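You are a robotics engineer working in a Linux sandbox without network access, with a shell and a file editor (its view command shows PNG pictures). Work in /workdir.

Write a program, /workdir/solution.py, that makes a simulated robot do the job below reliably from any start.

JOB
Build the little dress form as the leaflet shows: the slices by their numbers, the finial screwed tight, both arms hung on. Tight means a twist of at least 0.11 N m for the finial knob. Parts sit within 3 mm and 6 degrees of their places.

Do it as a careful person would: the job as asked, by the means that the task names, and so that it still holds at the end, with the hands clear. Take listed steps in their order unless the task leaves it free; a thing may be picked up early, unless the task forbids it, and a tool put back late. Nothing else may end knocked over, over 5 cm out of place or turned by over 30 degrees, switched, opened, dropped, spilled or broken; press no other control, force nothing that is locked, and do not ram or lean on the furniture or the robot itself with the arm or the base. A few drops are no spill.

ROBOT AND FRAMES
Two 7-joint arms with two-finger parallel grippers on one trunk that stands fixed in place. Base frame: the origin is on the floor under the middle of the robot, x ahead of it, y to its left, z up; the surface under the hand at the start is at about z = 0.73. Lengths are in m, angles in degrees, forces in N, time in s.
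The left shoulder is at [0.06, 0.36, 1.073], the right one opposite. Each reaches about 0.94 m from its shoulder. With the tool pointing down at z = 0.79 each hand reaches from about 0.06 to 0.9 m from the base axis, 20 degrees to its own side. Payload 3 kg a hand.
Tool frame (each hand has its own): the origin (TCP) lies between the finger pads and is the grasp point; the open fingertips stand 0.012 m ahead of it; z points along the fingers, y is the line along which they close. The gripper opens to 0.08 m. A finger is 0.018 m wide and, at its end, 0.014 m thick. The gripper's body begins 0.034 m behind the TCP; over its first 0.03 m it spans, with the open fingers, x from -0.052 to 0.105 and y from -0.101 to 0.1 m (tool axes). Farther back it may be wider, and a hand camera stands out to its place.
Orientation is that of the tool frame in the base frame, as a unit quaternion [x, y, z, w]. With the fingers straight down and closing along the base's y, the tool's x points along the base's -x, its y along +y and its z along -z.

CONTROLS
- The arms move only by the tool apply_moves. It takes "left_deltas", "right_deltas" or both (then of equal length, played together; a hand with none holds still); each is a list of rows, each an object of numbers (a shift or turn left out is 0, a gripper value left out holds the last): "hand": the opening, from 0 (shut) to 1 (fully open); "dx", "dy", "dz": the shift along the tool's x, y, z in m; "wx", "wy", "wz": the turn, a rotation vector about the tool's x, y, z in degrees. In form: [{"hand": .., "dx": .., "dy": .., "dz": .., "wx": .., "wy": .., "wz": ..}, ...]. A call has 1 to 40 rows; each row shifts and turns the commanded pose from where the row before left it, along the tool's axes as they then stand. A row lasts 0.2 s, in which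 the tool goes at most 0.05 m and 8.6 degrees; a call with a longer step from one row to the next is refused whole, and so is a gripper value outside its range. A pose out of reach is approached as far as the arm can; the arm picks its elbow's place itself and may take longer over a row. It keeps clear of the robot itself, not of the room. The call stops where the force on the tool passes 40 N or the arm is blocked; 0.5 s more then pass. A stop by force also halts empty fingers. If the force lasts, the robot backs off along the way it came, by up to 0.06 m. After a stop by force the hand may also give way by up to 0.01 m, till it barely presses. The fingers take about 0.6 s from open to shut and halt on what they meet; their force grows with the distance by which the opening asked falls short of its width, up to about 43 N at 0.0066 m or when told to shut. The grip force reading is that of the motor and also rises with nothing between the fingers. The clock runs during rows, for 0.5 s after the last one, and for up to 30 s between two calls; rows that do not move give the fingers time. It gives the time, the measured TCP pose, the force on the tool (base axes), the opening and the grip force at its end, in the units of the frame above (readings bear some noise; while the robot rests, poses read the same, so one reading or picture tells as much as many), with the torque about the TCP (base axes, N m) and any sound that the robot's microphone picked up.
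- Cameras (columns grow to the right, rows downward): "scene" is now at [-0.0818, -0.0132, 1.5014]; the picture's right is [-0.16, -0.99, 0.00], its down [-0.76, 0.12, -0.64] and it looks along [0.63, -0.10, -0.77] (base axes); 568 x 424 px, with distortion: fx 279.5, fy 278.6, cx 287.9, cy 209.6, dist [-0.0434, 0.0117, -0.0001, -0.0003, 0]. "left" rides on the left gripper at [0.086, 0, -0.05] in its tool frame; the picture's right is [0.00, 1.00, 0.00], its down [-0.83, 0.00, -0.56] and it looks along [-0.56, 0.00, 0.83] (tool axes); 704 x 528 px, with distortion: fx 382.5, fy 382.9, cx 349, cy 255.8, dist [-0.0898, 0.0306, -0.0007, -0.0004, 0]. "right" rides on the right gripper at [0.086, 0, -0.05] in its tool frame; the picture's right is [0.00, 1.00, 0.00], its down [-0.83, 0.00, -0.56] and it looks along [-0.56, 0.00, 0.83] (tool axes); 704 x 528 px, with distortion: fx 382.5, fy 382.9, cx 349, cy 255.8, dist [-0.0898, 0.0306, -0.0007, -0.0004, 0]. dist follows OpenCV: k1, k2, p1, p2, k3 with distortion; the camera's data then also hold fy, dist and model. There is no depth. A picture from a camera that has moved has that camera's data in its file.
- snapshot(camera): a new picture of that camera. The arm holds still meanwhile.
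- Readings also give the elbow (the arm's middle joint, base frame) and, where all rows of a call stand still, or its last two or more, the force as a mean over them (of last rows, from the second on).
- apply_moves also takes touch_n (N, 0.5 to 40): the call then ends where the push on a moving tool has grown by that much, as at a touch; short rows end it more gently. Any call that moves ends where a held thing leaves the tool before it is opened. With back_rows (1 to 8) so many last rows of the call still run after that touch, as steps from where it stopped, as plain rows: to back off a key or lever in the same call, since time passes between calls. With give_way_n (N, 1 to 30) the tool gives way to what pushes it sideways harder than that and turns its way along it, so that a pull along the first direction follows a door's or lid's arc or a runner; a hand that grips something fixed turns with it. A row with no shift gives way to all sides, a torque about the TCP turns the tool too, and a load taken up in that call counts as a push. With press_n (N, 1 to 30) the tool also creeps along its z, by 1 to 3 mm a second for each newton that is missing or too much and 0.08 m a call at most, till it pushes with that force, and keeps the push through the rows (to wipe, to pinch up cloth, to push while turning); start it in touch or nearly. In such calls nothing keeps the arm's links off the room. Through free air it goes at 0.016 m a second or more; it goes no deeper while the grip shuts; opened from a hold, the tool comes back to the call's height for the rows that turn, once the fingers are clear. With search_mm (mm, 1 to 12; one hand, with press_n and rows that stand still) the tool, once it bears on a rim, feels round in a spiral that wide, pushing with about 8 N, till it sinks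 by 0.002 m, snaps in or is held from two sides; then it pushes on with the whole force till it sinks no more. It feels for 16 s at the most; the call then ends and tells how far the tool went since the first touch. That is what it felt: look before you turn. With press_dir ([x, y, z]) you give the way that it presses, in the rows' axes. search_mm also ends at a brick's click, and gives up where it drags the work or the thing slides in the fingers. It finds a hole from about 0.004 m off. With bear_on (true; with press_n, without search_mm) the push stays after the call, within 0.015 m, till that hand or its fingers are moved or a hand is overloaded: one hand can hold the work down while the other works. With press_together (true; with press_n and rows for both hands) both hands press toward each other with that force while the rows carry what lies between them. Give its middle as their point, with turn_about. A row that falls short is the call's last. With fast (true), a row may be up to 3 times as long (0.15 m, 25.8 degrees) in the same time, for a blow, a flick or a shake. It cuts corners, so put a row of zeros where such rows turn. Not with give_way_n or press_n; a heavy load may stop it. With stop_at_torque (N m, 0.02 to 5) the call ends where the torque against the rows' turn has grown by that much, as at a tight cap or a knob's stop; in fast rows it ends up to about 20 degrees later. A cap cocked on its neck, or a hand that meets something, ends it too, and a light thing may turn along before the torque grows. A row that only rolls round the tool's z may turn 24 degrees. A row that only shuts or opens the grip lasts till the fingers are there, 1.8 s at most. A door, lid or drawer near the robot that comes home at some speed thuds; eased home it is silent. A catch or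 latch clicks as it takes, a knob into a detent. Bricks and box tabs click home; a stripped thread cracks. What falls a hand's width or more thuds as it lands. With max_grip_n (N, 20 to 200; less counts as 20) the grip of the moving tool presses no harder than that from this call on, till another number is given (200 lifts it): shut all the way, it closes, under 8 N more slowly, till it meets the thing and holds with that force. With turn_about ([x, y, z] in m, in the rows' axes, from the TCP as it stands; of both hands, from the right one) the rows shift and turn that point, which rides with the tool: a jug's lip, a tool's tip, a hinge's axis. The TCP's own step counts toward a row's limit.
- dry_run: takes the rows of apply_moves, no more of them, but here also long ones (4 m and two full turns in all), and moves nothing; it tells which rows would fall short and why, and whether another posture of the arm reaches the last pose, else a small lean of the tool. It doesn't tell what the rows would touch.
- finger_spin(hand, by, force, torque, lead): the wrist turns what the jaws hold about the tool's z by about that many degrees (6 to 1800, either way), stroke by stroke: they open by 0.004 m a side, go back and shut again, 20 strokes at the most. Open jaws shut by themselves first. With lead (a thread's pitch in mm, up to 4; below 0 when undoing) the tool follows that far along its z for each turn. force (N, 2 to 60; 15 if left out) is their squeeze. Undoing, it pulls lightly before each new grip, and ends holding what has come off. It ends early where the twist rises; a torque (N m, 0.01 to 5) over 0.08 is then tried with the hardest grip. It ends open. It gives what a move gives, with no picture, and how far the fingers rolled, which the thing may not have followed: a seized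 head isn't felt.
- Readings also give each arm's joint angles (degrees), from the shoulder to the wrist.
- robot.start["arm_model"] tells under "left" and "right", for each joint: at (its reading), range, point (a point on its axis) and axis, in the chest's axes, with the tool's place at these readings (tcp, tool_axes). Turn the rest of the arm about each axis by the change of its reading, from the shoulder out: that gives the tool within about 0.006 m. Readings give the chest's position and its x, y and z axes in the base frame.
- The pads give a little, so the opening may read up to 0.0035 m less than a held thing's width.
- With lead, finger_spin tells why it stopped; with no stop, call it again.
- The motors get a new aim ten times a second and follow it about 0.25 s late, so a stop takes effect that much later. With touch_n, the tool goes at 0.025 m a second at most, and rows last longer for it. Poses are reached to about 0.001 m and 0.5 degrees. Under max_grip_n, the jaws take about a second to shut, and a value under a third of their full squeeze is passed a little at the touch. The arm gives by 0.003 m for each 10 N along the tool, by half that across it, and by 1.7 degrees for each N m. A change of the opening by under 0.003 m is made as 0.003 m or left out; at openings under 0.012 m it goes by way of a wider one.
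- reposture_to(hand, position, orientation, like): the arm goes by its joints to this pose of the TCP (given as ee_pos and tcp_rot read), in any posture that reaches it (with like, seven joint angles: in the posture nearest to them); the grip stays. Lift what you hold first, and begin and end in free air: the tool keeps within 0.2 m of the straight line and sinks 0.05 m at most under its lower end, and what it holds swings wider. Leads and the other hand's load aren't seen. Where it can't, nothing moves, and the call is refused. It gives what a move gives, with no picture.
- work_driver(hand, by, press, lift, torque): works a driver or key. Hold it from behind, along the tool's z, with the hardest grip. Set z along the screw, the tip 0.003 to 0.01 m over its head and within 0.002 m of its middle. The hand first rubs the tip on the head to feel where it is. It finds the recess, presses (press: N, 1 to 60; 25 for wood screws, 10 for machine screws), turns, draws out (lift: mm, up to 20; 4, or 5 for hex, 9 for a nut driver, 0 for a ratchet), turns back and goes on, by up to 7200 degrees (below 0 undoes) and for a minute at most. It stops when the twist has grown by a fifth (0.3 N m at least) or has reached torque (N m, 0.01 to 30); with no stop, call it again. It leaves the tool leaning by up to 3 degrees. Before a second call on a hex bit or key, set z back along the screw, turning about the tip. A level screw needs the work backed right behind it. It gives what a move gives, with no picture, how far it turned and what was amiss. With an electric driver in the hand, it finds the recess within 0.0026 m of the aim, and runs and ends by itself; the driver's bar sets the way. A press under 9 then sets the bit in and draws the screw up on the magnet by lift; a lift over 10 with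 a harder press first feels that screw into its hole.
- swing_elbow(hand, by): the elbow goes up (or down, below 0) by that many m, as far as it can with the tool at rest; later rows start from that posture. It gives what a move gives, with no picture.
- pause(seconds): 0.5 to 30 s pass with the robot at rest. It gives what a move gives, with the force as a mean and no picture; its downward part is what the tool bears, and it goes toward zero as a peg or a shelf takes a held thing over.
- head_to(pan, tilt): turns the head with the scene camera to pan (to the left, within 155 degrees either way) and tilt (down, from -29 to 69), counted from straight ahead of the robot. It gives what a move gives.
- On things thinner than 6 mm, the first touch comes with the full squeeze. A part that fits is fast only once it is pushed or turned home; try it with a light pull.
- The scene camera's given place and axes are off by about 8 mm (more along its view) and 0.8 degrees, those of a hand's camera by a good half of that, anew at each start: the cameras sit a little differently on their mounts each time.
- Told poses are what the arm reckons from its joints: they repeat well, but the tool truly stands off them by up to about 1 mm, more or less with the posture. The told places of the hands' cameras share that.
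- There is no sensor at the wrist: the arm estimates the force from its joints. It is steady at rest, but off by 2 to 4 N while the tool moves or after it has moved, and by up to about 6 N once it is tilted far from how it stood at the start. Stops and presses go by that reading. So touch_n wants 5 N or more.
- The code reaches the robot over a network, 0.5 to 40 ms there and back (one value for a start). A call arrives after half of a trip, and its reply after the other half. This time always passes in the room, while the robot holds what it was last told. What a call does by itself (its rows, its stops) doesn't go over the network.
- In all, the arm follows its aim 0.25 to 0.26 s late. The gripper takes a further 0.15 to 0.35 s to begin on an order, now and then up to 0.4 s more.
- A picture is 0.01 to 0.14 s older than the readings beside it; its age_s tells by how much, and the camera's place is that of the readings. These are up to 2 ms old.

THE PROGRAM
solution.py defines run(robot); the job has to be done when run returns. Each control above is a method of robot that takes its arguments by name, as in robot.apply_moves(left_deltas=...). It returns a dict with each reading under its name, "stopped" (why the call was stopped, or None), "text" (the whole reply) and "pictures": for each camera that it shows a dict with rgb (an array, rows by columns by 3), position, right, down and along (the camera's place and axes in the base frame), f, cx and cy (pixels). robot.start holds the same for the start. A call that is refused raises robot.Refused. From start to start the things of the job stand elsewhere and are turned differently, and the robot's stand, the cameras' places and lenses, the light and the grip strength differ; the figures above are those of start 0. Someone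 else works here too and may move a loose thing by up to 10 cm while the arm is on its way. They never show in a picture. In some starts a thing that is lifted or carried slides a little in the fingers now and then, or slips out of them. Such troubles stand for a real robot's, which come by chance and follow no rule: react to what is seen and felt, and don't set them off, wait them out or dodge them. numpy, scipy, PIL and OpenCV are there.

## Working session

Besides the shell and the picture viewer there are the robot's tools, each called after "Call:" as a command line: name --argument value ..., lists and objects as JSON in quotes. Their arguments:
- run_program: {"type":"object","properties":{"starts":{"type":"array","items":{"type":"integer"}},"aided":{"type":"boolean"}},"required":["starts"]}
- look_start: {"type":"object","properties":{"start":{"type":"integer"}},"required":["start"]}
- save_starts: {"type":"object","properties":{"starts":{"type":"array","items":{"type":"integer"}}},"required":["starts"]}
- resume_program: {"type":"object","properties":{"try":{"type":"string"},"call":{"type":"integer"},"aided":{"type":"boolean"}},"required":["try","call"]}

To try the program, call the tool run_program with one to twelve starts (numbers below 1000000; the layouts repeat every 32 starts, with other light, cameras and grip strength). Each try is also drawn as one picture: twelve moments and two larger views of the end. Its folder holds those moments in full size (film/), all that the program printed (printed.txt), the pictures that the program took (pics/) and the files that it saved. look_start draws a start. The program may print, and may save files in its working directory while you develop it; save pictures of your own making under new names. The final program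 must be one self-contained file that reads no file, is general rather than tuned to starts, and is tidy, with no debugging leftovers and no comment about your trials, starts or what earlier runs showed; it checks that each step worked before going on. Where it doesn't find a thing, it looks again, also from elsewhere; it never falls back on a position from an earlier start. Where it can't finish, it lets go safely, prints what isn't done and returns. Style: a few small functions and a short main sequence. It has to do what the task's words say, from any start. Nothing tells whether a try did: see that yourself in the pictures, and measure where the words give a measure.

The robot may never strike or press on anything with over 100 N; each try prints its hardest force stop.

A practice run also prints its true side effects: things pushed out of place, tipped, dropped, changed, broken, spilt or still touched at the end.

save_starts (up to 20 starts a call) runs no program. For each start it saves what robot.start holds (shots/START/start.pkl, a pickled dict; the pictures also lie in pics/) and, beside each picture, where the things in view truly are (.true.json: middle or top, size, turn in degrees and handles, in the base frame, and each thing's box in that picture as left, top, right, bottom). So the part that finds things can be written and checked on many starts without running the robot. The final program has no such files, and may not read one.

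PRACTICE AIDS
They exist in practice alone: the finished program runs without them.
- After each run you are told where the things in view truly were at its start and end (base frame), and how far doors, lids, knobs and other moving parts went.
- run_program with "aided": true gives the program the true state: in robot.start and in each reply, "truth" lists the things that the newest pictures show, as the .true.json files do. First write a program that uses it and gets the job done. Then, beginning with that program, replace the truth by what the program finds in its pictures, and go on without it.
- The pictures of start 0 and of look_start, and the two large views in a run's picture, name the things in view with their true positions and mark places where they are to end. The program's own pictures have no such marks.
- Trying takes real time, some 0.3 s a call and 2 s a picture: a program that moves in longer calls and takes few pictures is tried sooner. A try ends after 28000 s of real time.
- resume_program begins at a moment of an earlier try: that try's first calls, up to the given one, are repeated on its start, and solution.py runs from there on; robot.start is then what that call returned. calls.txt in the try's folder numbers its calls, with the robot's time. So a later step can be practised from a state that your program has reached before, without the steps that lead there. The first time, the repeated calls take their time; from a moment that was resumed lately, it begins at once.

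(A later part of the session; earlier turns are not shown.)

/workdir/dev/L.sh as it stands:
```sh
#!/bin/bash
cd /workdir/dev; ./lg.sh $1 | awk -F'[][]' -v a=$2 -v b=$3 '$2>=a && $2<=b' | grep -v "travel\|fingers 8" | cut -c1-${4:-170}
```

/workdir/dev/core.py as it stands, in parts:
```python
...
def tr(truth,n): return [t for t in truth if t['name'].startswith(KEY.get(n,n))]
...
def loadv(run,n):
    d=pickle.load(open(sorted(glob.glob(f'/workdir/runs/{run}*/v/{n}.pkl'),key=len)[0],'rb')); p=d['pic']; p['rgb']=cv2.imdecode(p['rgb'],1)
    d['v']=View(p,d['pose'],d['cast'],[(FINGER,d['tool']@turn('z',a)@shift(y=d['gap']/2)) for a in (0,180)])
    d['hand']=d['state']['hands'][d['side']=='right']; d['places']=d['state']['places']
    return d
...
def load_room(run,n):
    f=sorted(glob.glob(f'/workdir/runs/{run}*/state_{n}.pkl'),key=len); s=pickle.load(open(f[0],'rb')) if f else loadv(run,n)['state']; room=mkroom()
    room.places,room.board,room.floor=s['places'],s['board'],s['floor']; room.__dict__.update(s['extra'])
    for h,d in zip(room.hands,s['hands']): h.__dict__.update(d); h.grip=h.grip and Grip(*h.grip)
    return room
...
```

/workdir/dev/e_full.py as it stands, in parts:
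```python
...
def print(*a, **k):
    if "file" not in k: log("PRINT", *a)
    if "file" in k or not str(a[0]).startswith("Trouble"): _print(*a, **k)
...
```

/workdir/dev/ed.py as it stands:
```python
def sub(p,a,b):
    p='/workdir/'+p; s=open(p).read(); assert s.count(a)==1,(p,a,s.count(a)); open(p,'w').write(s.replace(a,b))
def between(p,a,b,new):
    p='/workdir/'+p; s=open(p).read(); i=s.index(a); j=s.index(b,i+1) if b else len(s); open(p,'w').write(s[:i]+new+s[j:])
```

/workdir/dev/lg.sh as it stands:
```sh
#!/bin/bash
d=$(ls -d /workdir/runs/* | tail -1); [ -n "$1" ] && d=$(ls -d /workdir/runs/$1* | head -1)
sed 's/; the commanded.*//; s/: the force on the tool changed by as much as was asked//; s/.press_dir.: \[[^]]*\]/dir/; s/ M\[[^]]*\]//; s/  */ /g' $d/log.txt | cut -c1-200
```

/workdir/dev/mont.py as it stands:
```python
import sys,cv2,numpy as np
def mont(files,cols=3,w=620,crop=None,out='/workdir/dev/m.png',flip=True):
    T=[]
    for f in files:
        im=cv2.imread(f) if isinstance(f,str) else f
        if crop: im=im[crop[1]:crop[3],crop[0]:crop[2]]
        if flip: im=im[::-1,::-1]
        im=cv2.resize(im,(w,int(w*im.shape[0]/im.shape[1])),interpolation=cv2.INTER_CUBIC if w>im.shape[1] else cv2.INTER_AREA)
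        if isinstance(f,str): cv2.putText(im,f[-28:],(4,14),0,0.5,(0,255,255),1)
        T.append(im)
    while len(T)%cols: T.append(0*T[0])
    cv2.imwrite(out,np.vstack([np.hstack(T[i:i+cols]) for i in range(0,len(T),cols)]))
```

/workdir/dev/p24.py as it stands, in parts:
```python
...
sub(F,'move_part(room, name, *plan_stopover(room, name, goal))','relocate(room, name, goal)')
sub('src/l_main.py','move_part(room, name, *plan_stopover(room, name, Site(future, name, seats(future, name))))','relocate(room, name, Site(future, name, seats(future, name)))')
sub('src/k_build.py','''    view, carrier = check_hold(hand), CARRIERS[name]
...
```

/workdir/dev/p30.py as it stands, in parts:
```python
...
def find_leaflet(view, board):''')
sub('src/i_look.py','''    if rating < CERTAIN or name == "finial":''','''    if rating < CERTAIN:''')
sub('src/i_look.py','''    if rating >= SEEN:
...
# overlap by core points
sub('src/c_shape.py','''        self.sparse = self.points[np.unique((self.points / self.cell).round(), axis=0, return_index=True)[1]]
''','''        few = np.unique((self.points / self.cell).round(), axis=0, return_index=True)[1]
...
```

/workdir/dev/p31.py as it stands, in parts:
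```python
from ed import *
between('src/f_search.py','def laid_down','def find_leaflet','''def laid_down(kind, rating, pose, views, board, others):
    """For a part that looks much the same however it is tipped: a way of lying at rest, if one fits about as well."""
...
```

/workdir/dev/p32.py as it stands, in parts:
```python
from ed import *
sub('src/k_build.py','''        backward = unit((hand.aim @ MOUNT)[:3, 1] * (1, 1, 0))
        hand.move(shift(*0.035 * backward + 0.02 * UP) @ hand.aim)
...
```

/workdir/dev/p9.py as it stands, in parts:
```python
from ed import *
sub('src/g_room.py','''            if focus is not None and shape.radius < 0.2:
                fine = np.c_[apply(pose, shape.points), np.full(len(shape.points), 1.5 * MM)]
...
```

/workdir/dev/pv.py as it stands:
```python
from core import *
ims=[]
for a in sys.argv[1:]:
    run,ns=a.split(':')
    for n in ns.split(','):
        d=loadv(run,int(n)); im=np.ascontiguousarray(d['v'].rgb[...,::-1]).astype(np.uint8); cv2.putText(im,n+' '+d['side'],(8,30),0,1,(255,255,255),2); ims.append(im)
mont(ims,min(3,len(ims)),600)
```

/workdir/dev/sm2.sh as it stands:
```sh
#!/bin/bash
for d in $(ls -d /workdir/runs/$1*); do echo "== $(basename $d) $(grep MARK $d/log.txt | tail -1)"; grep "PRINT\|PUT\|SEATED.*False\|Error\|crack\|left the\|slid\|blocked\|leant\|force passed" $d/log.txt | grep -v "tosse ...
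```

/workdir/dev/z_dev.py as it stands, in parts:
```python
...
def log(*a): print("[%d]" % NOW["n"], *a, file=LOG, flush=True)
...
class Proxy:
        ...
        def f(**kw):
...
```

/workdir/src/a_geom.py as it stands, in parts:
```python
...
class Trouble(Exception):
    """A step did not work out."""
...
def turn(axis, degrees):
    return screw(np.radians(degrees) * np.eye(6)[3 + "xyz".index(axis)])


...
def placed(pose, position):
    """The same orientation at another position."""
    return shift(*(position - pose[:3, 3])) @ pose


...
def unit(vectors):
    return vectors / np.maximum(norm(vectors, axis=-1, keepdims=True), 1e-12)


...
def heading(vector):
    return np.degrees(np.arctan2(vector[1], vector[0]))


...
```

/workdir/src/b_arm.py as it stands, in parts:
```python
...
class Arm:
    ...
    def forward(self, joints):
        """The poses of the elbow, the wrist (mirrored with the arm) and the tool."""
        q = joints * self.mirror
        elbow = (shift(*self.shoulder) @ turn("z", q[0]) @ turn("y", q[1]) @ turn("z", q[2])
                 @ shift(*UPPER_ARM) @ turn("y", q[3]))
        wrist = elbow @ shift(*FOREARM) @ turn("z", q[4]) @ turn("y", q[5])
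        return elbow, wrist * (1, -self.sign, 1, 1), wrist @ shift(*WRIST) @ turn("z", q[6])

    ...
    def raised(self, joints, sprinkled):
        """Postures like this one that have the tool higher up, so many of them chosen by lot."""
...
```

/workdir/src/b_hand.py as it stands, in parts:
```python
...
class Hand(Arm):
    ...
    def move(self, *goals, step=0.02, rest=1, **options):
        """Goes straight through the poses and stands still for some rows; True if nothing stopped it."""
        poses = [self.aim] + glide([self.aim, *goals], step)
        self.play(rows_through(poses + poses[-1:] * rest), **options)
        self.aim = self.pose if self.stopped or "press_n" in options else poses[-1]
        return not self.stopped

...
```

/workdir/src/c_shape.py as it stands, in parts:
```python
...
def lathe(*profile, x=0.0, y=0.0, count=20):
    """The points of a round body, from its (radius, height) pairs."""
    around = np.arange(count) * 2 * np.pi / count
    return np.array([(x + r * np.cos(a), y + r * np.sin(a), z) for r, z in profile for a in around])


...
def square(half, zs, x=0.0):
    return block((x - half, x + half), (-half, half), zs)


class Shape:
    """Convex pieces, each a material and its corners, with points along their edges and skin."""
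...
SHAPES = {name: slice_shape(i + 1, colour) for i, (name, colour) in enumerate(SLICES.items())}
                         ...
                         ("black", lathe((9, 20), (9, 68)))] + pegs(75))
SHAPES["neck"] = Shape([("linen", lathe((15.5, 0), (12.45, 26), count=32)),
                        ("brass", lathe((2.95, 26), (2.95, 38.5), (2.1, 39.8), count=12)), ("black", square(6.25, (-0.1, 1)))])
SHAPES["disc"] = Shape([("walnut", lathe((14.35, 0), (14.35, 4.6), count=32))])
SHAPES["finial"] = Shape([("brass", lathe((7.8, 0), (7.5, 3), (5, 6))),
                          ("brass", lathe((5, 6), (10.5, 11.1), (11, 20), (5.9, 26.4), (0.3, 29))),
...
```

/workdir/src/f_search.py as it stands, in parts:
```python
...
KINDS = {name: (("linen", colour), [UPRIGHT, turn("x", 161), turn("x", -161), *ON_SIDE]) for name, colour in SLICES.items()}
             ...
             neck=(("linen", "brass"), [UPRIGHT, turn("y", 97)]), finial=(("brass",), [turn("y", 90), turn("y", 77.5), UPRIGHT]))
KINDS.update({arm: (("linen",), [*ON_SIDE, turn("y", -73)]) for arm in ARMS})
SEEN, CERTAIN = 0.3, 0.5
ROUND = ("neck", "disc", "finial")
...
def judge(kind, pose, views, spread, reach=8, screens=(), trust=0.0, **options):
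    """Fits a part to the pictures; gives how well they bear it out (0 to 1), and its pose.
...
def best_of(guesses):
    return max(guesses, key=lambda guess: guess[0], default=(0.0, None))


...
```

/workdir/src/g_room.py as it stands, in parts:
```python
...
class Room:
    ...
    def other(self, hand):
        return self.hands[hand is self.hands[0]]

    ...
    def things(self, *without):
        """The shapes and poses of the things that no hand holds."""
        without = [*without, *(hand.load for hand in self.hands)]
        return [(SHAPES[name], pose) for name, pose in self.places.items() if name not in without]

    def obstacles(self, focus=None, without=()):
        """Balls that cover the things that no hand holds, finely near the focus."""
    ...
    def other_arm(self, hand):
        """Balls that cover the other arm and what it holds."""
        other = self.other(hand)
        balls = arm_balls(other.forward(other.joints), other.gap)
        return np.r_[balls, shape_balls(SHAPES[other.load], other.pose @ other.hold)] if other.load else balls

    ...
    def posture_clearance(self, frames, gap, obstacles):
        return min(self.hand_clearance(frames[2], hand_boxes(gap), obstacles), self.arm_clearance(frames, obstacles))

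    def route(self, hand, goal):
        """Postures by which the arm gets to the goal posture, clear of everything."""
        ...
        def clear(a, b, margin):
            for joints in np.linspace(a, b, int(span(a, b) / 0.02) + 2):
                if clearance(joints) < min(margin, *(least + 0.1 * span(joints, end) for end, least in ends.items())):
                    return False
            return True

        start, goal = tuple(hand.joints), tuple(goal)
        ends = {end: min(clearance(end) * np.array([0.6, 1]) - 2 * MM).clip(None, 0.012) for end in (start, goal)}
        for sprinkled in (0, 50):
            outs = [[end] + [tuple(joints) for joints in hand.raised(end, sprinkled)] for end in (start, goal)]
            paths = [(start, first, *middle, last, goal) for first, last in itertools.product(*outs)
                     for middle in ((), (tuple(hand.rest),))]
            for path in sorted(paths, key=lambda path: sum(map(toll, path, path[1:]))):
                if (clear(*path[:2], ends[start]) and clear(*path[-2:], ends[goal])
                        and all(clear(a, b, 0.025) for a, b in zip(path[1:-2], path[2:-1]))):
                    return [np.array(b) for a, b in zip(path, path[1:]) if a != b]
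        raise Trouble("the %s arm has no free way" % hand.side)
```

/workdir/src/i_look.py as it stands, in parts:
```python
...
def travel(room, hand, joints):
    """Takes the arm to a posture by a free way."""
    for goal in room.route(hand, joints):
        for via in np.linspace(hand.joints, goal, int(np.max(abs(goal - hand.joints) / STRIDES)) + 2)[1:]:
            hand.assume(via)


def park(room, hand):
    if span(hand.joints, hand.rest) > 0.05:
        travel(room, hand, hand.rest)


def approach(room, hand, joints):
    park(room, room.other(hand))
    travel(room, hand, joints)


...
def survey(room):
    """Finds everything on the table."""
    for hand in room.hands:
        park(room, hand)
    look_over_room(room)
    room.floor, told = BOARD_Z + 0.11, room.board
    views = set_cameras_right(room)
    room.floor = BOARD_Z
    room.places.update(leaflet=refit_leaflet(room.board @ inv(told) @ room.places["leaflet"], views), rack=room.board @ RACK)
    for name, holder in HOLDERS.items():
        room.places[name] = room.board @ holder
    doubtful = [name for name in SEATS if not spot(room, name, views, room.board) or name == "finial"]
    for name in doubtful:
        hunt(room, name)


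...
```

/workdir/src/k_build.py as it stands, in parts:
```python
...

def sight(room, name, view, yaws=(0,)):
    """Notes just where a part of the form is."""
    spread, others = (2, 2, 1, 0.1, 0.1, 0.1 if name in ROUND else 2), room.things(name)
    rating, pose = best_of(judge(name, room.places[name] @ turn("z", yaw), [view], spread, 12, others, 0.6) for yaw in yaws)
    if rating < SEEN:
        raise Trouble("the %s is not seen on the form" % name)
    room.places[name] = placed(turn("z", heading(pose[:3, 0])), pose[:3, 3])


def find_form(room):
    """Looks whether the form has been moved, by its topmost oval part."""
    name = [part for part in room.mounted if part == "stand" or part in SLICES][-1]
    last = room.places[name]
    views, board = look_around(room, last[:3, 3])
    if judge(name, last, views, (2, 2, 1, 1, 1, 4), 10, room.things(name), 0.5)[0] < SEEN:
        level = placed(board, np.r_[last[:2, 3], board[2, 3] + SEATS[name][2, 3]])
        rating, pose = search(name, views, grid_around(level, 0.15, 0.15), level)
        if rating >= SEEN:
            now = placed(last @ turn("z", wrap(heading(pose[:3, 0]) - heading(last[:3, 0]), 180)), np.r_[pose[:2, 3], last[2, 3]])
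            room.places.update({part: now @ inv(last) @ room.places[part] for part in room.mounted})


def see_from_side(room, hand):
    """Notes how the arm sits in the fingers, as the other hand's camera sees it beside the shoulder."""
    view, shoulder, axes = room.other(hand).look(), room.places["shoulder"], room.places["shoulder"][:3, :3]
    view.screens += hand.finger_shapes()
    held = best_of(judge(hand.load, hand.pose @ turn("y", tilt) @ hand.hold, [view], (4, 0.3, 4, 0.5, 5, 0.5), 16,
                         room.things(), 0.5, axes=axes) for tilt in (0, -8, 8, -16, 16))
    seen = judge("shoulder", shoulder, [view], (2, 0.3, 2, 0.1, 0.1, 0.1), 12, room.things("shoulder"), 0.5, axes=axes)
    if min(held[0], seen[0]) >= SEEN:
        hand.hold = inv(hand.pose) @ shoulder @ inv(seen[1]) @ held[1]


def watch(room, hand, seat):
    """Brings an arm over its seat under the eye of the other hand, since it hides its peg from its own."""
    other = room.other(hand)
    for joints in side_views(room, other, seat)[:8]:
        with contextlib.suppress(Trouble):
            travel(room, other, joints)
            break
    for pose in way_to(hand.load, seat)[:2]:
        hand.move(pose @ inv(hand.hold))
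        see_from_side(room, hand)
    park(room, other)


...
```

Call:
run_program --starts '[26,28,20,24,0,5]' --aided true

```text
start 26: the program ran to its end; ended at 1173 s after 689 calls; force stops 0; side effects: none; picture: runs/045_start26/film.png
truly, at the start (base frame, m): dress form stand middle [0.639, 0.072, 0.78], turned 67.0 degrees; hem slice middle [0.662, -0.104, 0.753], turned 172.0 degrees; hip slice middle [0.496, 0.483, 0.752], turned 146.0 degrees; belly slice middle [0.586, -0.293, 0.753], turned 102.0 degrees; waist slice middle [0.66, 0.218, 0.753], turned -96.0 degrees; midriff slice middle [0.447, -0.208, 0.753], turned 79.0 degrees; rib slice middle [0.67, 0.31, 0.753], turned 163.0 degrees; bust slice middle [0.528, 0.26, 0.753], turned 132.0 degrees; shoulder slice middle [0.468, -0.322, 0.754], turned -94.0 degrees; form neck middle [0.587, 0.363, 0.759], turned -124.0 degrees; neck disc middle [0.459, 0.038, 0.749], turned -89.0 degrees; form arm middle [0.68, -0.364, 0.797], turned -89.0 degrees; form arm middle [0.678, -0.264, 0.797], turned 91.0 degrees; finial knob middle [0.486, -0.01, 0.75], turned -110.0 degrees; green work board middle [0.574, 0.04, 0.782], turned -89.0 degrees; dress form leaflet middle [0.9, -0.01, 0.863], turned -97.0 degrees
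truly, at the end (base frame, m): dress form stand middle [0.639, 0.072, 0.78], turned 67.0 degrees; hem slice middle [0.638, 0.073, 0.828], turned 66.0 degrees; hip slice middle [0.638, 0.073, 0.848], turned 65.0 degrees; belly slice middle [0.638, 0.073, 0.868], turned 63.0 degrees; waist slice middle [0.64, 0.072, 0.888], turned 64.0 degrees; midriff slice middle [0.642, 0.071, 0.907], turned 64.0 degrees; rib slice middle [0.643, 0.071, 0.927], turned 66.0 degrees; bust slice middle [0.643, 0.071, 0.947], turned 67.0 degrees; shoulder slice middle [0.64, 0.073, 0.968], turned 66.0 degrees; form neck middle [0.639, 0.073, 0.993], turned -115.0 degrees; neck disc middle [0.639, 0.073, 1.002], turned -101.0 degrees; form arm middle [0.62, 0.028, 0.936], turned -114.0 degrees; form arm middle [0.659, 0.118, 0.936], turned 66.0 degrees; finial knob middle [0.639, 0.073, 1.019], turned 51.0 degrees
The dress form is built.

start 28: the program ran to its end; ended at 893 s after 623 calls; force stops 0; side effects: none; picture: runs/045_start28/film.png
truly, at the start (base frame, m): dress form stand middle [0.825, 0.044, 0.78], turned 88.0 degrees; hem slice middle [0.766, -0.118, 0.753], turned -2.0 degrees; hip slice middle [0.611, 0.423, 0.753], turned 138.0 degrees; belly slice middle [0.744, -0.301, 0.753], turned 163.0 degrees; waist slice middle [0.808, 0.192, 0.753], turned 132.0 degrees; midriff slice middle [0.642, -0.186, 0.753], turned 3.0 degrees; rib slice middle [0.761, 0.376, 0.753], turned 80.0 degrees; bust slice middle [0.695, 0.216, 0.753], turned -51.0 degrees; shoulder slice middle [0.571, -0.327, 0.754], turned 63.0 degrees; form neck middle [0.555, 0.319, 0.759], turned -79.0 degrees; neck disc middle [0.599, 0.03, 0.749], turned -90.0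 degrees; form arm middle [0.818, -0.373, 0.797], turned -90.0 degrees; form arm middle [0.817, -0.273, 0.797], turned 90.0 degrees; finial knob middle [0.65, -0.096, 0.75], turned -61.0 degrees; green work board middle [0.714, 0.031, 0.782], turned -90.0 degrees
truly, at the end (base frame, m): dress form stand middle [0.684, 0.001, 0.78], turned 112.0 degrees; hem slice middle [0.683, 0.0, 0.828], turned 112.0 degrees; hip slice middle [0.684, 0.0, 0.848], turned 112.0 degrees; belly slice middle [0.684, 0.0, 0.868], turned 111.0 degrees; waist slice middle [0.686, 0.0, 0.888], turned 111.0 degrees; midriff slice middle [0.687, 0.001, 0.907], turned 111.0 degrees; rib slice middle [0.688, 0.001, 0.927], turned 112.0 degrees; bust slice middle [0.688, 0.001, 0.947], turned 112.0 degrees; shoulder slice middle [0.685, 0.0, 0.968], turned 112.0 degrees; form neck middle [0.684, 0.0, 0.993], turned -68.0 degrees; neck disc middle [0.684, 0.0, 1.002], turned -90.0 degrees; form arm middle [0.818, -0.373, 0.797], turned -90.0 degrees; form arm middle [0.817, -0.274, 0.797], turned 90.0 degrees; finial knob middle [0.684, 0.0, 1.025], turned -134.0 degrees
Not done: tightening the finial, mounting the first arm, mounting the second arm, straightening the form

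start 20: the program ran to its end; ended at 1311 s after 746 calls; force stops 0; side effects: none; picture: runs/045_start20/film.png
truly, at the start (base frame, m): dress form stand middle [0.595, -0.01, 0.78], turned -90.0 degrees; hem slice middle [0.692, -0.192, 0.753], turned 124.0 degrees; hip slice middle [0.495, 0.287, 0.753], turned -15.0 degrees; belly slice middle [0.577, -0.387, 0.753], turned -167.0 degrees; waist slice middle [0.709, 0.093, 0.753], turned 94.0 degrees; midriff slice middle [0.531, -0.229, 0.753], turned 135.0 degrees; rib slice middle [0.749, 0.271, 0.751], turned -18.0 degrees; bust slice middle [0.62, 0.21, 0.753], turned -11.0 degrees; shoulder slice middle [0.434, -0.326, 0.754], turned 96.0 degrees; form neck middle [0.517, -0.142, 0.759], turned -32.0 degrees; neck disc middle [0.46, -0.01, 0.749], turned -90.0 degrees; form arm middle [0.675, -0.415, 0.797], turned -90.0 degrees; form arm middle [0.675, -0.315, 0.797], turned 90.0 degrees; finial knob middle [0.722, -0.038, 0.75], turned -158.0 degrees; green work board middle [0.575, -0.01, 0.782], turned -90.0 degrees; dress form leaflet middle [0.911, -0.041, 0.863], turned -91.0 degrees
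truly, at the end (base frame, m): dress form stand middle [0.595, -0.01, 0.78], turned -90.0 degrees; hem slice middle [0.596, -0.01, 0.828], turned -90.0 degrees; hip slice middle [0.596, -0.01, 0.848], turned -91.0 degrees; belly slice middle [0.596, -0.01, 0.868], turned -92.0 degrees; waist slice middle [0.594, -0.01, 0.888], turned -91.0 degrees; midriff slice middle [0.592, -0.01, 0.907], turned -90.0 degrees; rib slice middle [0.592, -0.01, 0.927], turned -91.0 degrees; bust slice middle [0.592, -0.01, 0.947], turned -91.0 degrees; shoulder slice middle [0.595, -0.009, 0.968], turned -90.0 degrees; form neck middle [0.596, -0.009, 0.993], turned 0.0 degrees; neck disc middle [0.595, -0.01, 1.002], turned -72.0 degrees; form arm middle [0.596, 0.04, 0.936], turned 90.0 degrees; form arm middle [0.596, -0.059, 0.936], turned -89.0 degrees; finial knob middle [0.596, -0.009, 1.019], turned -61.0 degrees
The dress form is built.

start 24: the program ran to its end; ended at 1172 s after 692 calls; force stops 0; side effects: none; picture: runs/045_start24/film.png
truly, at the start (base frame, m): dress form stand middle [0.621, -0.206, 0.78], turned 161.0 degrees; hem slice middle [0.755, -0.269, 0.753], turned 94.0 degrees; hip slice middle [0.573, 0.252, 0.753], turned 31.0 degrees; belly slice middle [0.651, -0.456, 0.753], turned 134.0 degrees; waist slice middle [0.758, 0.106, 0.753], turned -11.0 degrees; midriff slice middle [0.543, -0.355, 0.753], turned 131.0 degrees; rib slice middle [0.75, 0.324, 0.753], turned 22.0 degrees; bust slice middle [0.595, 0.124, 0.753], turned 80.0 degrees; shoulder slice middle [0.477, -0.485, 0.754], turned 68.0 degrees; form neck middle [0.76, 0.031, 0.759], turned 88.0 degrees; neck disc middle [0.51, -0.11, 0.749],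 turned -90.0 degrees; form arm middle [0.725, -0.415, 0.797], turned 90.0 degrees; finial knob middle [0.74, -0.064, 0.75], turned -3.0 degrees; green work board middle [0.625, -0.11, 0.782], turned -90.0 degrees
truly, at the end (base frame, m): dress form stand middle [0.614, -0.04, 0.78], turned 161.0 degrees; hem slice middle [0.614, -0.041, 0.828], turned 160.0 degrees; hip slice middle [0.613, -0.041, 0.848], turned 158.0 degrees; belly slice middle [0.613, -0.041, 0.868], turned 157.0 degrees; waist slice middle [0.614, -0.039, 0.888], turned 157.0 degrees; midriff slice middle [0.616, -0.037, 0.908], turned 158.0 degrees; rib slice middle [0.616, -0.036, 0.927], turned 159.0 degrees; bust slice middle [0.616, -0.036, 0.947], turned 160.0 degrees; shoulder slice middle [0.614, -0.04, 0.968], turned 161.0 degrees; form neck middle [0.614, -0.04, 0.993], turned -16.0 degrees; neck disc middle [0.615, -0.04, 1.002], turned -121.0 degrees; form arm middle [0.661, -0.057, 0.936], turned -19.0 degrees; form arm middle [0.568, -0.024, 0.936], turned 161.0 degrees; finial knob middle [0.614, -0.04, 1.019], turned 155.0 degrees
The dress form is built.

start 0: the program ran to its end; ended at 1107 s after 635 calls; force stops 0; side effects: none; picture: runs/045_start0/film.png
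truly, at the start (base frame, m): dress form stand middle [0.596, -0.096, 0.78], turned 40.0 degrees; hem slice middle [0.623, -0.276, 0.753], turned -39.0 degrees; hip slice middle [0.463, 0.282, 0.753], turned 21.0 degrees; belly slice middle [0.55, -0.446, 0.753], turned 95.0 degrees; waist slice middle [0.712, 0.051, 0.753], turned 111.0 degrees; midriff slice middle [0.505, -0.322, 0.753], turned -78.0 degrees; rib slice middle [0.697, 0.18, 0.753], turned 104.0 degrees; bust slice middle [0.554, 0.1, 0.753], turned 158.0 degrees; shoulder slice middle [0.434, -0.504, 0.754], turned 157.0 degrees; form neck middle [0.442, -0.236, 0.759], turned 100.0 degrees; neck disc middle [0.46, -0.11, 0.749], turned -90.0 degrees; form arm middle [0.675, -0.515, 0.797], turned -90.0 degrees; form arm middle [0.675, -0.415, 0.797], turned 90.0 degrees; finial knob middle [0.382, -0.011, 0.741], turned -176.0 degrees; dress form leaflet middle [0.895, -0.084, 0.863], turned -88.0 degrees; green work board middle [0.575, -0.11, 0.782], turned -90.0 degrees
truly, at the end (base frame, m): dress form stand middle [0.596, -0.096, 0.78], turned 40.0 degrees; hem slice middle [0.595, -0.095, 0.828], turned 41.0 degrees; hip slice middle [0.595, -0.095, 0.848], turned 39.0 degrees; belly slice middle [0.595, -0.095, 0.868], turned 38.0 degrees; waist slice middle [0.597, -0.097, 0.888], turned 38.0 degrees; midriff slice middle [0.598, -0.098, 0.908], turned 39.0 degrees; rib slice middle [0.599, -0.099, 0.927], turned 38.0 degrees; bust slice middle [0.599, -0.099, 0.947], turned 39.0 degrees; shoulder slice middle [0.597, -0.096, 0.968], turned 39.0 degrees; form neck middle [0.597, -0.096, 0.993], turned 132.0 degrees; neck disc middle [0.597, -0.096, 1.002], turned -94.0 degrees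; form arm middle [0.558, -0.127, 0.936], turned -141.0 degrees; form arm middle [0.635, -0.065, 0.936], turned 39.0 degrees; finial knob middle [0.596, -0.096, 1.019], turned -19.0 degrees
The dress form is built.

start 5: the program ran to its end; ended at 1154 s after 600 calls; force stops 0; side effects: df arm1 is still touched; picture: runs/045_start5/film.png
truly, at the start (base frame, m): dress form stand middle [0.685, 0.09, 0.78], turned -116.0 degrees; hem slice middle [0.709, -0.159, 0.753], turned -83.0 degrees; hip slice middle [0.525, 0.443, 0.753], turned 72.0 degrees; belly slice middle [0.606, -0.332, 0.753], turned -68.0 degrees; waist slice middle [0.711, 0.24, 0.753], turned 92.0 degrees; midriff slice middle [0.54, -0.215, 0.753], turned -42.0 degrees; rib slice middle [0.772, 0.487, 0.752], turned 106.0 degrees; bust slice middle [0.611, 0.306, 0.753], turned -68.0 degrees; shoulder slice middle [0.483, -0.334, 0.754], turned -132.0 degrees; form neck middle [0.487, 0.119, 0.759], turned -69.0 degrees; neck disc middle [0.506, 0.045, 0.749], turned -91.0 degrees; form arm middle [0.713, -0.364, 0.797], turned -91.0 degrees; form arm middle [0.715, -0.265, 0.797], turned 89.0 degrees; finial knob middle [0.638, -0.106, 0.75], turned 11.0 degrees; green work board middle [0.621, 0.042, 0.782], turned -91.0 degrees
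truly, at the end (base frame, m): dress form stand middle [0.65, 0.052, 0.78], turned -66.0 degrees; hem slice middle [0.652, 0.052, 0.828], turned -65.0 degrees; hip slice middle [0.651, 0.053, 0.848], turned -67.0 degrees; belly slice middle [0.651, 0.053, 0.868], turned -69.0 degrees; waist slice middle [0.649, 0.052, 0.888], turned -68.0 degrees; midriff slice middle [0.647, 0.051, 0.908], turned -69.0 degrees; rib slice middle [0.646, 0.05, 0.927], turned -67.0 degrees; bust slice middle [0.646, 0.05, 0.947], turned -66.0 degrees; shoulder slice middle [0.649, 0.052, 0.968], turned -67.0 degrees; form neck middle [0.65, 0.052, 0.993], turned -70.0 degrees; neck disc middle [0.65, 0.052, 1.002], turned -100.0 degrees; form arm middle [0.713, -0.364, 0.797], turned -91.0 degrees; form arm middle [0.671, 0.005, 0.958], turned -68.0 degrees; finial knob middle [0.65, 0.052, 1.019], turned 127.0 degrees; green work board middle [0.621, 0.042, 0.782], turned -91.0 degrees; dress form leaflet middle [0.958, 0.042, 0.863], turned -92.0 degrees
Not done: mounting the first arm, mounting the second arm, straightening the form
```

```bash
cd /workdir/dev; ./sm2.sh 045 110 24; ./L.sh 045_start5 555 600 | grep -v "judge.* 0\.[0-2][0-9] " | cut -c1-190 | head -50
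```

```text
== 045_start0 [635] MARK done real 1678
[434] PUT [0 0 0] left w29;[635] The dress form is built.;
== 045_start20 [744] MARK done real 2042
[67] PUT [0 0 0] left w22;[331] SEATED bust False;[331] the bust did not go into its place;[439] reposture_to heard: thud | stopped (left hand): the held thing left the tool; the commanded pose is now ;[439] the left arm did not get to its posture;[744] The dress form is built.;
== 045_start24 [692] MARK done real 1761
[64] PUT [ 0 -0 0] right w55;[165] PUT [ 0 -0 0] right w11;[487] PUT [0 0 0] right w27;[692] The dress form is built.;
== 045_start26 [687] MARK done real 1737
[452] reposture_to heard: thud | stopped (left hand): the held thing left the tool; the commanded pose is now ;[452] the left arm did not get to its posture;[491] reposture_to heard: thud | stopped (left hand): the held thing left the tool; the commanded pose is now ;[491] the left arm did not get to its posture;[687] The dress form is built.;
== 045_start28 [623] MARK done real 1140
[64] PUT [0 0 0] left w38;[88] PUT [ 0 -0. 0] left w55;[118] PUT [0 0 0] left w29;[506] PUT [ 0 -0 0] left w29;[561] the neck is not seen on the form;[567] the neck is not seen on the form;[580] the neck is not seen on the form;[593] the neck is not seen on the form;[606] the neck is not seen on the form;[619] the neck is not seen on the form;[623] Not done: tightening the finial, mounting the first arm, mounting the second arm, straightening the form;
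== 045_start5 [533] MARK done real 1362
[64] PUT [0 0 0] left w55;[350] reposture_to heard: thud | stopped (right hand): the held thing left the tool; the commanded pose is now;[350] the right arm did not get to its posture;[578] the left arm has no free way;[580] PUT [ 0 -0 0] right w22;[580] the left arm has no free way;[582] PUT [ 0 -0 0] right w22;[582] the left arm has no free way;[584] PUT [ 0 -0 0] right w22;[584] the left arm has no free way;[586] PUT [ 0 -0 0] right w22;[586] the left arm has no free way;[588] PUT [ 0 -0 0] right w22;[588] the left arm has no free way;[590] PUT [ 0 -0 0] right w22;[590] the left arm has no free way;[592] PUT [ 0 -0 0] right w22;[592] the left arm has no free way;[594] PUT [ 0 -0 0] right w22;[594] the left arm has no free way;[596] PUT [ 0 -0 0] right w22;[596] the left arm has no free way;[598] PUT [ 0 -0 0] right w22;[598] the left arm has no free way;
[557] judge first arm 0.49 [-0.65 -1.67 0.47 -0.75 -0.25 -6.1 ] T [4.6 0.8 0.2] yaw 23.8 tilt 2.6/3
[557] judge first arm 0.49 [ 1.26 -1.55 0.76 -0.41 0.2 4.42] T [-4.9 1.2 0.5] yaw -25.8 tilt 2.3/3
[558] fingers 36 {} F[-0.1 0.7 1.9] gap 36.1/0
[559] move r {} err [ 0.74 -0.32 0.06 -0.05 -0.23 0.15] F[-1.5 0.8 0.7] gap 36.1/0
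[560] move r {'touch_n': 8} err [ 0.06 -0.47 -0.18 -0.05 -0.23 0.15] F[ 0.3 -0.2 0.1] gap 36.1/0
[561] fingers 0 {'max_grip_n': 30} F[0.5 0.1 0.6] gap 17.4/20
[562] move r {} err [ 0.54 0.48 0.06 -0.05 -0.23 0.15] F[ 0.1 0.7 -1.3] gap 17.4/21
[564] hold [0.21 0.14 0.23 0.13 0.79 0.19]
[569] hold [0.5 0.12 0.15 0.12 0.66 0.19]
[569] judge shoulder 0.41 [-0.18 0.1 -0.14 0. -0.01 -0.12] T [ 0.3 -0.1 0.8] yaw 0.6 tilt 0.0/0
[573] move r {} err [ 0.76 -0.23 0.23 0.02 -0.07 0.02] F[-0.6 1. -0.8] gap 17.4/20
[575] judge first arm 0.55 [-1.75 4.22 0.58 6.24 2.59 0.01] T [ 0.6 -0.1 -0.7] yaw 0.6 tilt 1.3/1
[575] sidehold [ 0.32 0.15 -0.41 0.25 1.71 0.16]
[576] move r {} err [ 0.05 -0.29 -0.19 -0.14 -0.13 0.07] F[ 1.6 0.2 -0.1] gap 17.4/20
[578] sidehold [-0.38 0.11 -0.31 0.28 1.63 0.1 ]
[578] PRINT Trouble: the left arm has no free way
[580] fingers 0 {} F[ 0.9 0.6 -1.5] gap 17.4/20
[580] PUT [ 0.71 -0.28 0.83] right w22 tilt -20 cost 1.08
[580] PRINT Trouble: the left arm has no free way
[582] fingers 0 {} F[ 0.8 0.7 -1.5] gap 17.4/20
[582] PUT [ 0.71 -0.28 0.83] right w22 tilt -20 cost 1.08
[582] PRINT Trouble: the left arm has no free way
[584] fingers 0 {} F[ 1. 0.6 -1.6] gap 17.4/20
[584] PUT [ 0.71 -0.28 0.83] right w22 tilt -20 cost 1.08
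[584] PRINT Trouble: the left arm has no free way
[586] fingers 0 {} F[ 1. 0.6 -1.5] gap 17.4/20
[586] PUT [ 0.71 -0.28 0.83] right w22 tilt -20 cost 1.08
[586] PRINT Trouble: the left arm has no free way
[588] fingers 0 {} F[ 0.9 0.6 -1.5] gap 17.4/20
[588] PUT [ 0.71 -0.28 0.83] right w22 tilt -20 cost 1.08
[588] PRINT Trouble: the left arm has no free way
[588] STEP [] t 1075
[590] fingers 0 {} F[ 0.8 0.5 -1.6] gap 17.4/20
[590] PUT [ 0.71 -0.28 0.83] right w22 tilt -20 cost 1.08
[590] PRINT Trouble: the left arm has no free way
[592] fingers 0 {} F[ 0.8 0.6 -1.5] gap 17.4/20
[592] PUT [ 0.71 -0.28 0.83] right w22 tilt -20 cost 1.08
[592] PRINT Trouble: the left arm has no free way
[594] fingers 0 {} F[ 0.7 0.4 -1.6] gap 17.4/20
[594] PUT [ 0.71 -0.28 0.83] right w22 tilt -20 cost 1.08
[594] PRINT Trouble: the left arm has no free way
[596] fingers 0 {} F[ 0.7 0.5 -1.7] gap 17.4/20
[596] PUT [ 0.71 -0.28 0.83] right w22 tilt -20 cost 1.08
[596] PRINT Trouble: the left arm has no free way
[598] fingers 0 {} F[ 0.9 0.6 -1.6] gap 17.4/20
[598] PUT [ 0.71 -0.28 0.83] right w22 tilt -20 cost 1.08
[598] PRINT Trouble: the left arm has no free way
[600] fingers 0 {} F[ 0.8 0.6 -1.5] gap 17.4/19
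[600] PUT [ 0.71 -0.28 0.83] right w22 tilt -20 cost 1.08
[600] PRINT Trouble: the left arm has no free way
```

```bash
cd /workdir/dev; ./L.sh 045_start28 555 580 | grep "judge\|refit" | cut -c1-150 | head; for r in 045_start0 045_start20 045_start24 045_start26 045_start5 044_start27 044_start29 044_start30 044_start31; do ./lg.sh $r | grep -A6 "STEP.*tighten" | grep "judge neck" | head -1; done;  cat > t78.py <<'EOF'
from core import *
R=load_room('045_start5',578); L,H=R.hands
print(L.joints,L.rest,H.joints)
ob=R.obstacles(); oa=R.other_arm(L)
for s in np.linspace(0,1,11):
    q=L.joints*(1-s)+s*L.rest; f=L.forward(q); print(round(s,1),f[2][:3,3],'things %.0f other %.0f'%(1e3*R.posture_clearance(f,.08,ob),1e3*R.posture_clearance(f,.08,oa)))
for q in L.raised(L.joints,0): f=L.forward(q); print(q.round(),'things %.0f other %.0f'%(1e3*R.posture_clearance(f,.08,ob),1e3*R.posture_clearance(f,.08,oa)))
EOF
python3 t78.py; grep -n travel ../runs/045_start5/log.txt | tail -4; python3 pv.py 045_start28:561 045_start5:578
```

```text
[561] judge neck 0.20 [-0.29 -0.83 0.24 -0. 0. -0. ] T [ 0.7 -0.3 0.1] yaw 89.3 tilt 0.0/0
[567] judge neck 0.20 [-0.29 -0.84 0.24 -0. 0. -0. ] T [ 0.6 -0.3 0.1] yaw 89.3 tilt 0.0/0
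[576] judge shoulder 0.52 [-0.16 -0.87 0.7 -0.09 0.68 0.61] T [-0. -0.4 1.6] yaw -0.1 tilt 0.7/0
[580] judge neck 0.21 [-0.3 -0.87 0.26 -0. 0. -0. ] T [ 0.6 -0.3 0.2] yaw 89.3 tilt 0.0/0
[483] judge neck 0.41 [ 0.06 -0.33 0.11 -0. 0. -0. ] T [ 0.1 0.6 -0.3] yaw 179.4 tilt 0.0/0
[586] judge neck 0.42 [ 0.23 -0.64 0.16 0. -0. 0. ] T [-0.1 -0.6 0.4] yaw 179.8 tilt 0.0/0
[542] judge neck 0.51 [0.01 1.07 0.21 0. 0. 0. ] T [0.4 0.5 0.2] yaw 0.0 tilt 0.0/0
[560] judge neck 0.45 [ 0.31 1.31 0.07 0. 0. -0. ] T [0.1 0.3 0.5] yaw 90.6 tilt 0.0/0
[522] judge neck 0.43 [ 0.6 -0.21 0.2 0. -0. -0. ] T [-0.6 -0.7 0.6] yaw 90.4 tilt 0.0/0
[472] judge neck 0.41 [-0.42 -1.01 0.01 -0. 0. -0. ] T [-0.3 -0.9 0.1] yaw 0.1 tilt 0.0/0
[677] judge neck 0.47 [ 0.2 0.21 0.19 -0. -0. -0. ] T [0.5 0.8 0.4] yaw -0.5 tilt 0.0/0
[570] judge neck 0.37 [-1.38 0.21 0.03 0. 0. -0. ] T [-0.1 0.5 0.1] yaw 89.4 tilt 0.0/0
[480] judge neck 0.43 [ 0.22 1.03 0.2 0. -0. 0. ] T [0.5 0.3 1. ] yaw 89.7 tilt 0.0/0
[ 83.4  52.1 -20.1  94.1 -77.  107.3  -8.4] [ -3.58 -41.75   0.   130.13   0.    91.62  -3.58] [ 16.1  32.8  11.9  84.7  16.9  63.3 -95.3]
0.0 [ 0.49 -0.08  0.96] things 50 other 50
0.1 [ 0.52 -0.01  0.99] things 50 other 7
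0.2 [0.54 0.07 1.02] things 50 other -8
0.3 [0.55 0.14 1.05] things 50 other -9
0.4 [0.54 0.2  1.08] things 50 other -50
0.5 [0.52 0.25 1.1 ] things 50 other -21
0.6 [0.5  0.29 1.13] things 50 other 50
0.7 [0.47 0.33 1.16] things 50 other 50
0.8 [0.44 0.35 1.19] things 50 other 50
0.9 [0.41 0.37 1.22] things 50 other 50
1.0 [0.38 0.38 1.25] things 50 other 50
[ 83.  37. -20.  94. -77. 107.  -8.] things 50 other 30
[ 83.  22. -20.  94. -77. 107.  -8.] things 50 other -75
[ 83.   2. -20.  94. -77. 107.  -8.] things 50 other -17
725:[539]   travel r [ 15.  20.  20. 117.  -0.  -1. -10.] dq 0.3 t 931
748:[555]   travel r [ 54.  49. -47.  93.  15.  57.  98.] dq 1.8 t 956
768:[567]   travel r [ 15.  32.  10.  83.  17.  67. -96.] dq 0.5 t 976
772:[572]   travel l [ 84.  52. -21.  94. -77. 107.  -9.] dq 0.5 t 1012
```

View /workdir/dev/m.png

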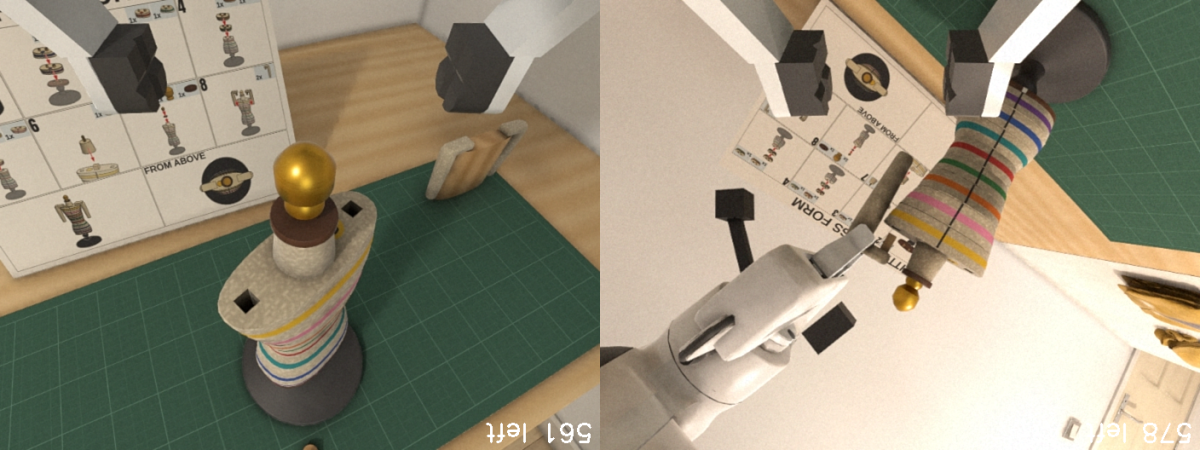

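```bash
cd /workdir/dev; cat > p33.py <<'EOF'
from ed import *
between('src/c_shape.py','SHAPES["neck"] =','SHAPES["finial"] =','''NECK = [("linen", lathe((15.5, 0), (12.45, 26), count=32)), ("black", square(6.25, (-0.1, 1))),
        ("brass", lathe((2.95, 26), (2.95, 38.5), (2.1, 39.8), count=12))]
SHAPES["neck"] = Shape(NECK)
SHAPES["disc"] = Shape([("walnut", lathe((14.35, 0), (14.35, 4.6), count=32))])
SHAPES["neck with disc"] = Shape(NECK + [("walnut", lathe((14.35, 26), (14.35, 30.6), count=32))])
''')
sub('src/f_search.py','''KINDS.update({arm:''','''KINDS["neck with disc"] = KINDS["disc"]
KINDS.update({arm:''')
between('src/k_build.py','def sight(','def find_form','''def sight(room, name, view, yaws=(0,)):
    """Notes just where a part of the form is."""
    kind, parts = ("neck with disc", ("neck", "disc")) if name == "neck" and "disc" in room.mounted else (name, (name,))
    spread, others = (2, 2, 1, 0.1, 0.1, 0.1 if name in ROUND else 2), room.things(*parts)
    rating, pose = best_of(judge(kind, room.places[name] @ turn("z", yaw), [view], spread, 12, others, 0.6) for yaw in yaws)
    if rating < SEEN:
        raise Trouble("the %s is not seen on the form" % name)
    room.places[name] = placed(turn("z", heading(pose[:3, 0])), pose[:3, 3])


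''')
sub('src/k_build.py','''    other = room.other(hand)
    for joints in side_views''','''    other, start = room.other(hand), hand.aim
    for joints in side_views''')
sub('src/k_build.py','''        see_from_side(room, hand)
    park(room, other)
''','''        see_from_side(room, hand)
    try:
        park(room, other)
    except Trouble:
        hand.move(start)
        park(room, other)
''')
sub('src/i_look.py','''    park(room, room.other(hand))
    travel(room, hand, joints)
''','''    """Takes the arm to a posture with the other one parked; if that is shut in, this one makes way first."""
    try:
        park(room, room.other(hand))
    except Trouble:
        park(room, hand)
        park(room, room.other(hand))
    travel(room, hand, joints)
''')
sub('src/l_main.py','''    for hand in room.hands:
        park(room, hand)


def mounting''','''    approach(room, room.hands[0], room.hands[0].rest)


def mounting''')
sub('src/g_room.py','for sprinkled in (0, 50):','for sprinkled, margin in ((0, 0.025), (50, 0.025), (50, 0.012)):')
sub('src/g_room.py','all(clear(a, b, 0.025) for','all(clear(a, b, margin) for')
EOF
python3 p33.py; cat > t79.py <<'EOF'
from core import *
import re
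for run in ['045_start28','045_start0','045_start20','045_start24','045_start26','045_start5','044_start26','044_start27','044_start29','044_start30','044_start31','043_start19','043_start22']:
    o=[]
    for l in open(f'/workdir/runs/{run}/log.txt'):
        m=re.match(r'\[(\d+)\] +judge neck (\S+)',l)
        if not m or not os.path.exists(f'/workdir/runs/{run}/v/{m[1]}.pkl'): continue
        n=int(m[1]); R=load_room(run,n)
        if 'disc' not in R.mounted: continue
        d=loadv(run,n); v=d['v']; h=d['hand']
        if h['load']: v.screens.append((SHAPES[h['load']],d['tool']@h['hold']))
        t=tr(d['truth'],'neck'); r,P=judge('neck with disc',R.places['neck'],[v],(2,2,1,.1,.1,.1),12,R.things('neck','disc'),.6)
        r0,P0=judge('neck',R.places['neck'],[v],(2,2,1,.1,.1,.1),12,R.things('neck'),.6)
        o.append('%.2f>%.2f(%.1f)'%(r0,r,norm((P-P0)[:2,3])*1e3))
    print(run,*o)
R=load_room('045_start5',578); t0=time.time()
try: print(R.route(R.hands[0],R.hands[0].rest))
except Trouble as e: print(e)
print(time.time()-t0); print(R.route(R.hands[1],R.hands[1].rest))
EOF
python3 t79.py
```

```text
045_start28 0.34>0.65(0.6) 0.20>0.69(0.9) 0.20>0.67(0.9) 0.21>0.66(0.9) 0.20>0.65(0.8) 0.19>0.69(1.1) 0.21>0.65(0.8)
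045_start0 0.36>0.41(0.4) 0.41>0.49(0.5)
045_start20 0.38>0.55(1.2) 0.42>0.52(0.8)
045_start24 0.41>0.60(0.0) 0.51>0.46(1.9)
045_start26 0.47>0.56(0.2) 0.45>0.57(0.4)
045_start5 0.35>0.50(0.2) 0.43>0.62(0.3)
044_start26 0.04>0.04(0.0) 0.00>0.08(0.9) 0.08>0.17(0.6) 0.03>0.47(2.0) 0.36>0.77(0.7) 0.43>0.53(0.4)
044_start27 0.33>0.64(0.2) 0.49>0.52(0.5)
044_start29 0.17>0.47(0.2) 0.21>0.58(0.3) 0.51>0.54(1.6) 0.47>0.59(0.3)
044_start30 0.27>0.64(0.5) 0.52>0.61(0.3) 0.38>0.59(0.1) 0.45>0.57(0.4)
044_start31 0.35>0.70(0.2) 0.45>0.49(0.4)
043_start19 0.00>0.00(0.0) 0.47>0.62(0.1) 0.42>0.57(0.6)
043_start22 0.35>0.44(0.7) 0.38>0.43(0.7) 0.37>0.44(0.8) 0.39>0.50(0.4) 0.40>0.39(0.6)
the left arm has no free way
20.11514139175415
[array([ -3.58, -41.75,   0.  , 130.13,   0.  ,  91.62,  -3.58])]
```

```bash
cd /workdir/dev; cat > t80.py <<'EOF'
from core import *
import re
E=[]
for f in sorted(glob.glob('/workdir/runs/04*/log.txt')):
    run=f.split('/')[-2]
    for l in open(f):
        m=re.match(r'\[(\d+)\] +judge neck (\S+)',l)
        if not m or not os.path.exists(f'/workdir/runs/{run}/v/{m[1]}.pkl'): continue
        n=int(m[1]); R=load_room(run,n)
        if 'disc' not in R.mounted: continue
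        d=loadv(run,n); v=d['v']; h=d['hand']
        if h['load']: v.screens.append((SHAPES[h['load']],d['tool']@h['hold']))
        t=tr(d['truth'],'neck'); r,P=judge('neck with disc',R.places['neck'],[v],(2,2,1,.1,.1,.1),12,R.things('neck','disc'),.6)
        r0,P0=judge('neck',R.places['neck'],[v],(2,2,1,.1,.1,.1),12,R.things('neck'),.6)
        a=unit(v.pose[:2,2]) if abs(v.pose[2,2])<.95 else None
        if t and r0>.3 and a is not None:
            M=np.array([a,[-a[1],a[0]]]); E.append(np.r_[bool(h['load']),M@(P0[:2,3]-t[0]['centre'][:2])*1e3,M@(P[:2,3]-t[0]['centre'][:2])*1e3])
E=np.array(E)
for k in (0,1): e=E[E[:,0]==k,1:]; print(k,len(e),'mean',e.mean(0),'sd',e.std(0))
EOF
python3 t80.py
```

```text
0 18 mean [0.06 0.33 0.33 0.22] sd [0.63 0.74 0.61 0.86]
1 24 mean [0.03 0.08 0.28 0.06] sd [0.41 0.53 0.68 0.58]
```

```bash
cd /workdir/dev; cat > p34.py <<'EOF'
from ed import *
between('src/k_build.py','def sight(','def find_form','''def sight(room, name, view, yaws=(0,)):
    """Notes just where a part of the form is; the neck, if it shows too faintly, by the disc on it."""
    spread, others = (2, 2, 1, 0.1, 0.1, 0.1 if name in ROUND else 2), room.things(name)
    rating, pose = best_of(judge(name, room.places[name] @ turn("z", yaw), [view], spread, 12, others, 0.6) for yaw in yaws)
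    if rating < SEEN and name == "neck" and "disc" in room.mounted:
        rating, pose = judge("neck with disc", room.places[name], [view], spread, 12, room.things(name, "disc"), 0.6)
    if rating < SEEN:
        raise Trouble("the %s is not seen on the form" % name)
    room.places[name] = placed(turn("z", heading(pose[:3, 0])), pose[:3, 3])


''')
EOF
python3 p34.py; ./L.sh 045_start20 300 345 | grep -v "judge.* 0\.[0-2][0-9] " | cut -c1-150 | head -50
```

```text
[303] fingers 52 {} F[-0.9 0.2 0.3] gap 52.8/0
[304] move l {} err [-0.08 0.18 -0.14 -0.11 -0.22 -0.14] F[-0.4 0.6 0. ] gap 52.8/0
[305] move l {'touch_n': 8} err [ 0.12 -0.12 0.36 -0.11 -0.22 -0.14] F[-1.3 1. 0.7] gap 52.8/0
[306] fingers 0 {'max_grip_n': 30} F[-1.3 0.8 0.8] gap 32.4/25
[307] move l {} err [-0.08 -0.02 0.26 -0.11 -0.22 -0.14] F[-0.7 -0.2 -0.5] gap 32.4/25
[309] refit bust 0.71 s 0.892 [ 0.1 0.15 0.32 0.69 -0.16 0.09] T [-0.5 -1. 0.1] yaw 0.5 tilt 0.4/0
[309] hold [-0.17 0.06 0.14 0.25 0.63 -0.21]
[313] refit bust 0.47 s 0.879 [ 0.58 0.37 0.44 0.25 -0.58 0.4 ] T [ 0. -0. 0.1] yaw 1.5 tilt 1.5/0
[313] hold [-0.05 0.07 -0.02 0.11 0.92 -0.16]
[314] move l {} err [-0.21 -0.68 0.25 0.01 -0.06 0.03] F[-0.5 0. -0.3] gap 32.4/24
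[316] refit bust 0.43 s 0.886 [ 0.17 0.13 0.17 -0.13 -0.11 -0.23] T [-0.2 -0.7 0.1] yaw 0.0 tilt 0.6/0
[316] hold [-0.02 0.05 -0.09 0.1 0.95 -0.22]
[317] move l {} err [-0.13 0.42 0.33 -0.16 -0.26 0.19] F[-0.1 0. 0.4] gap 32.4/25
[319] refit bust 0.51 s 0.886 [-0.05 0.09 -0.03 -0.02 0.1 0.04] T [-0.4 -0.8 0.6] yaw 0.2 tilt 0.2/0
[319] hold [-0.02 0.05 -0.08 0.08 0.87 -0.24]
[320] move l {} err [-0.24 0.31 0.32 -0.18 -0.18 0.21] F[-0.1 0. 0.4] gap 32.4/24
[321] apply_moves stopped in row 11 (left hand)
[321] move l {'touch_n': 6} err [ 0.56 0.11 2.22 -0.18 -0.18 0.21] F[-0.8 -0.6 1.6] gap 32.4/24
[322] fingers 40 {} F[-0.8 -0.5 1.1] gap 39.2/0
[323] apply_moves stopped in row 6 (left hand)
[323] move l {'touch_n': 7} err [ 1.16 0.11 7.32 0.04 -0.53 0.32] F[0.2 0.2 3.3] gap 39.2/0
[324] move l {} err [-0.8 0.2 -1.3 0.01 0.34 -0. ] F[-0.2 -0.1 1.8] gap 39.2/0
[324] HEIGHT [0.4 0.3 6. ]
[325] fingers 52 {} F[-0.4 -0.1 1.6] gap 51.2/0
[326] move l {} err [-0.74 -0.09 -1.08 0.06 0.27 -0.26] F[ 0. -0.2 0.5] gap 51.2/0
[331] refit bust 0.71 s 1.000 [ -6.78 -0.07 5.52 0.17 -12.97 1.66] T [-0.9 -0.1 0.4] yaw -0.3 tilt 13.0/13
[331] SEATED bust False
[331] PRINT Trouble: the bust did not go into its place
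[333] HUNT bust
[342] TAKE bust right w38 tilt -12 cost 0.26
```

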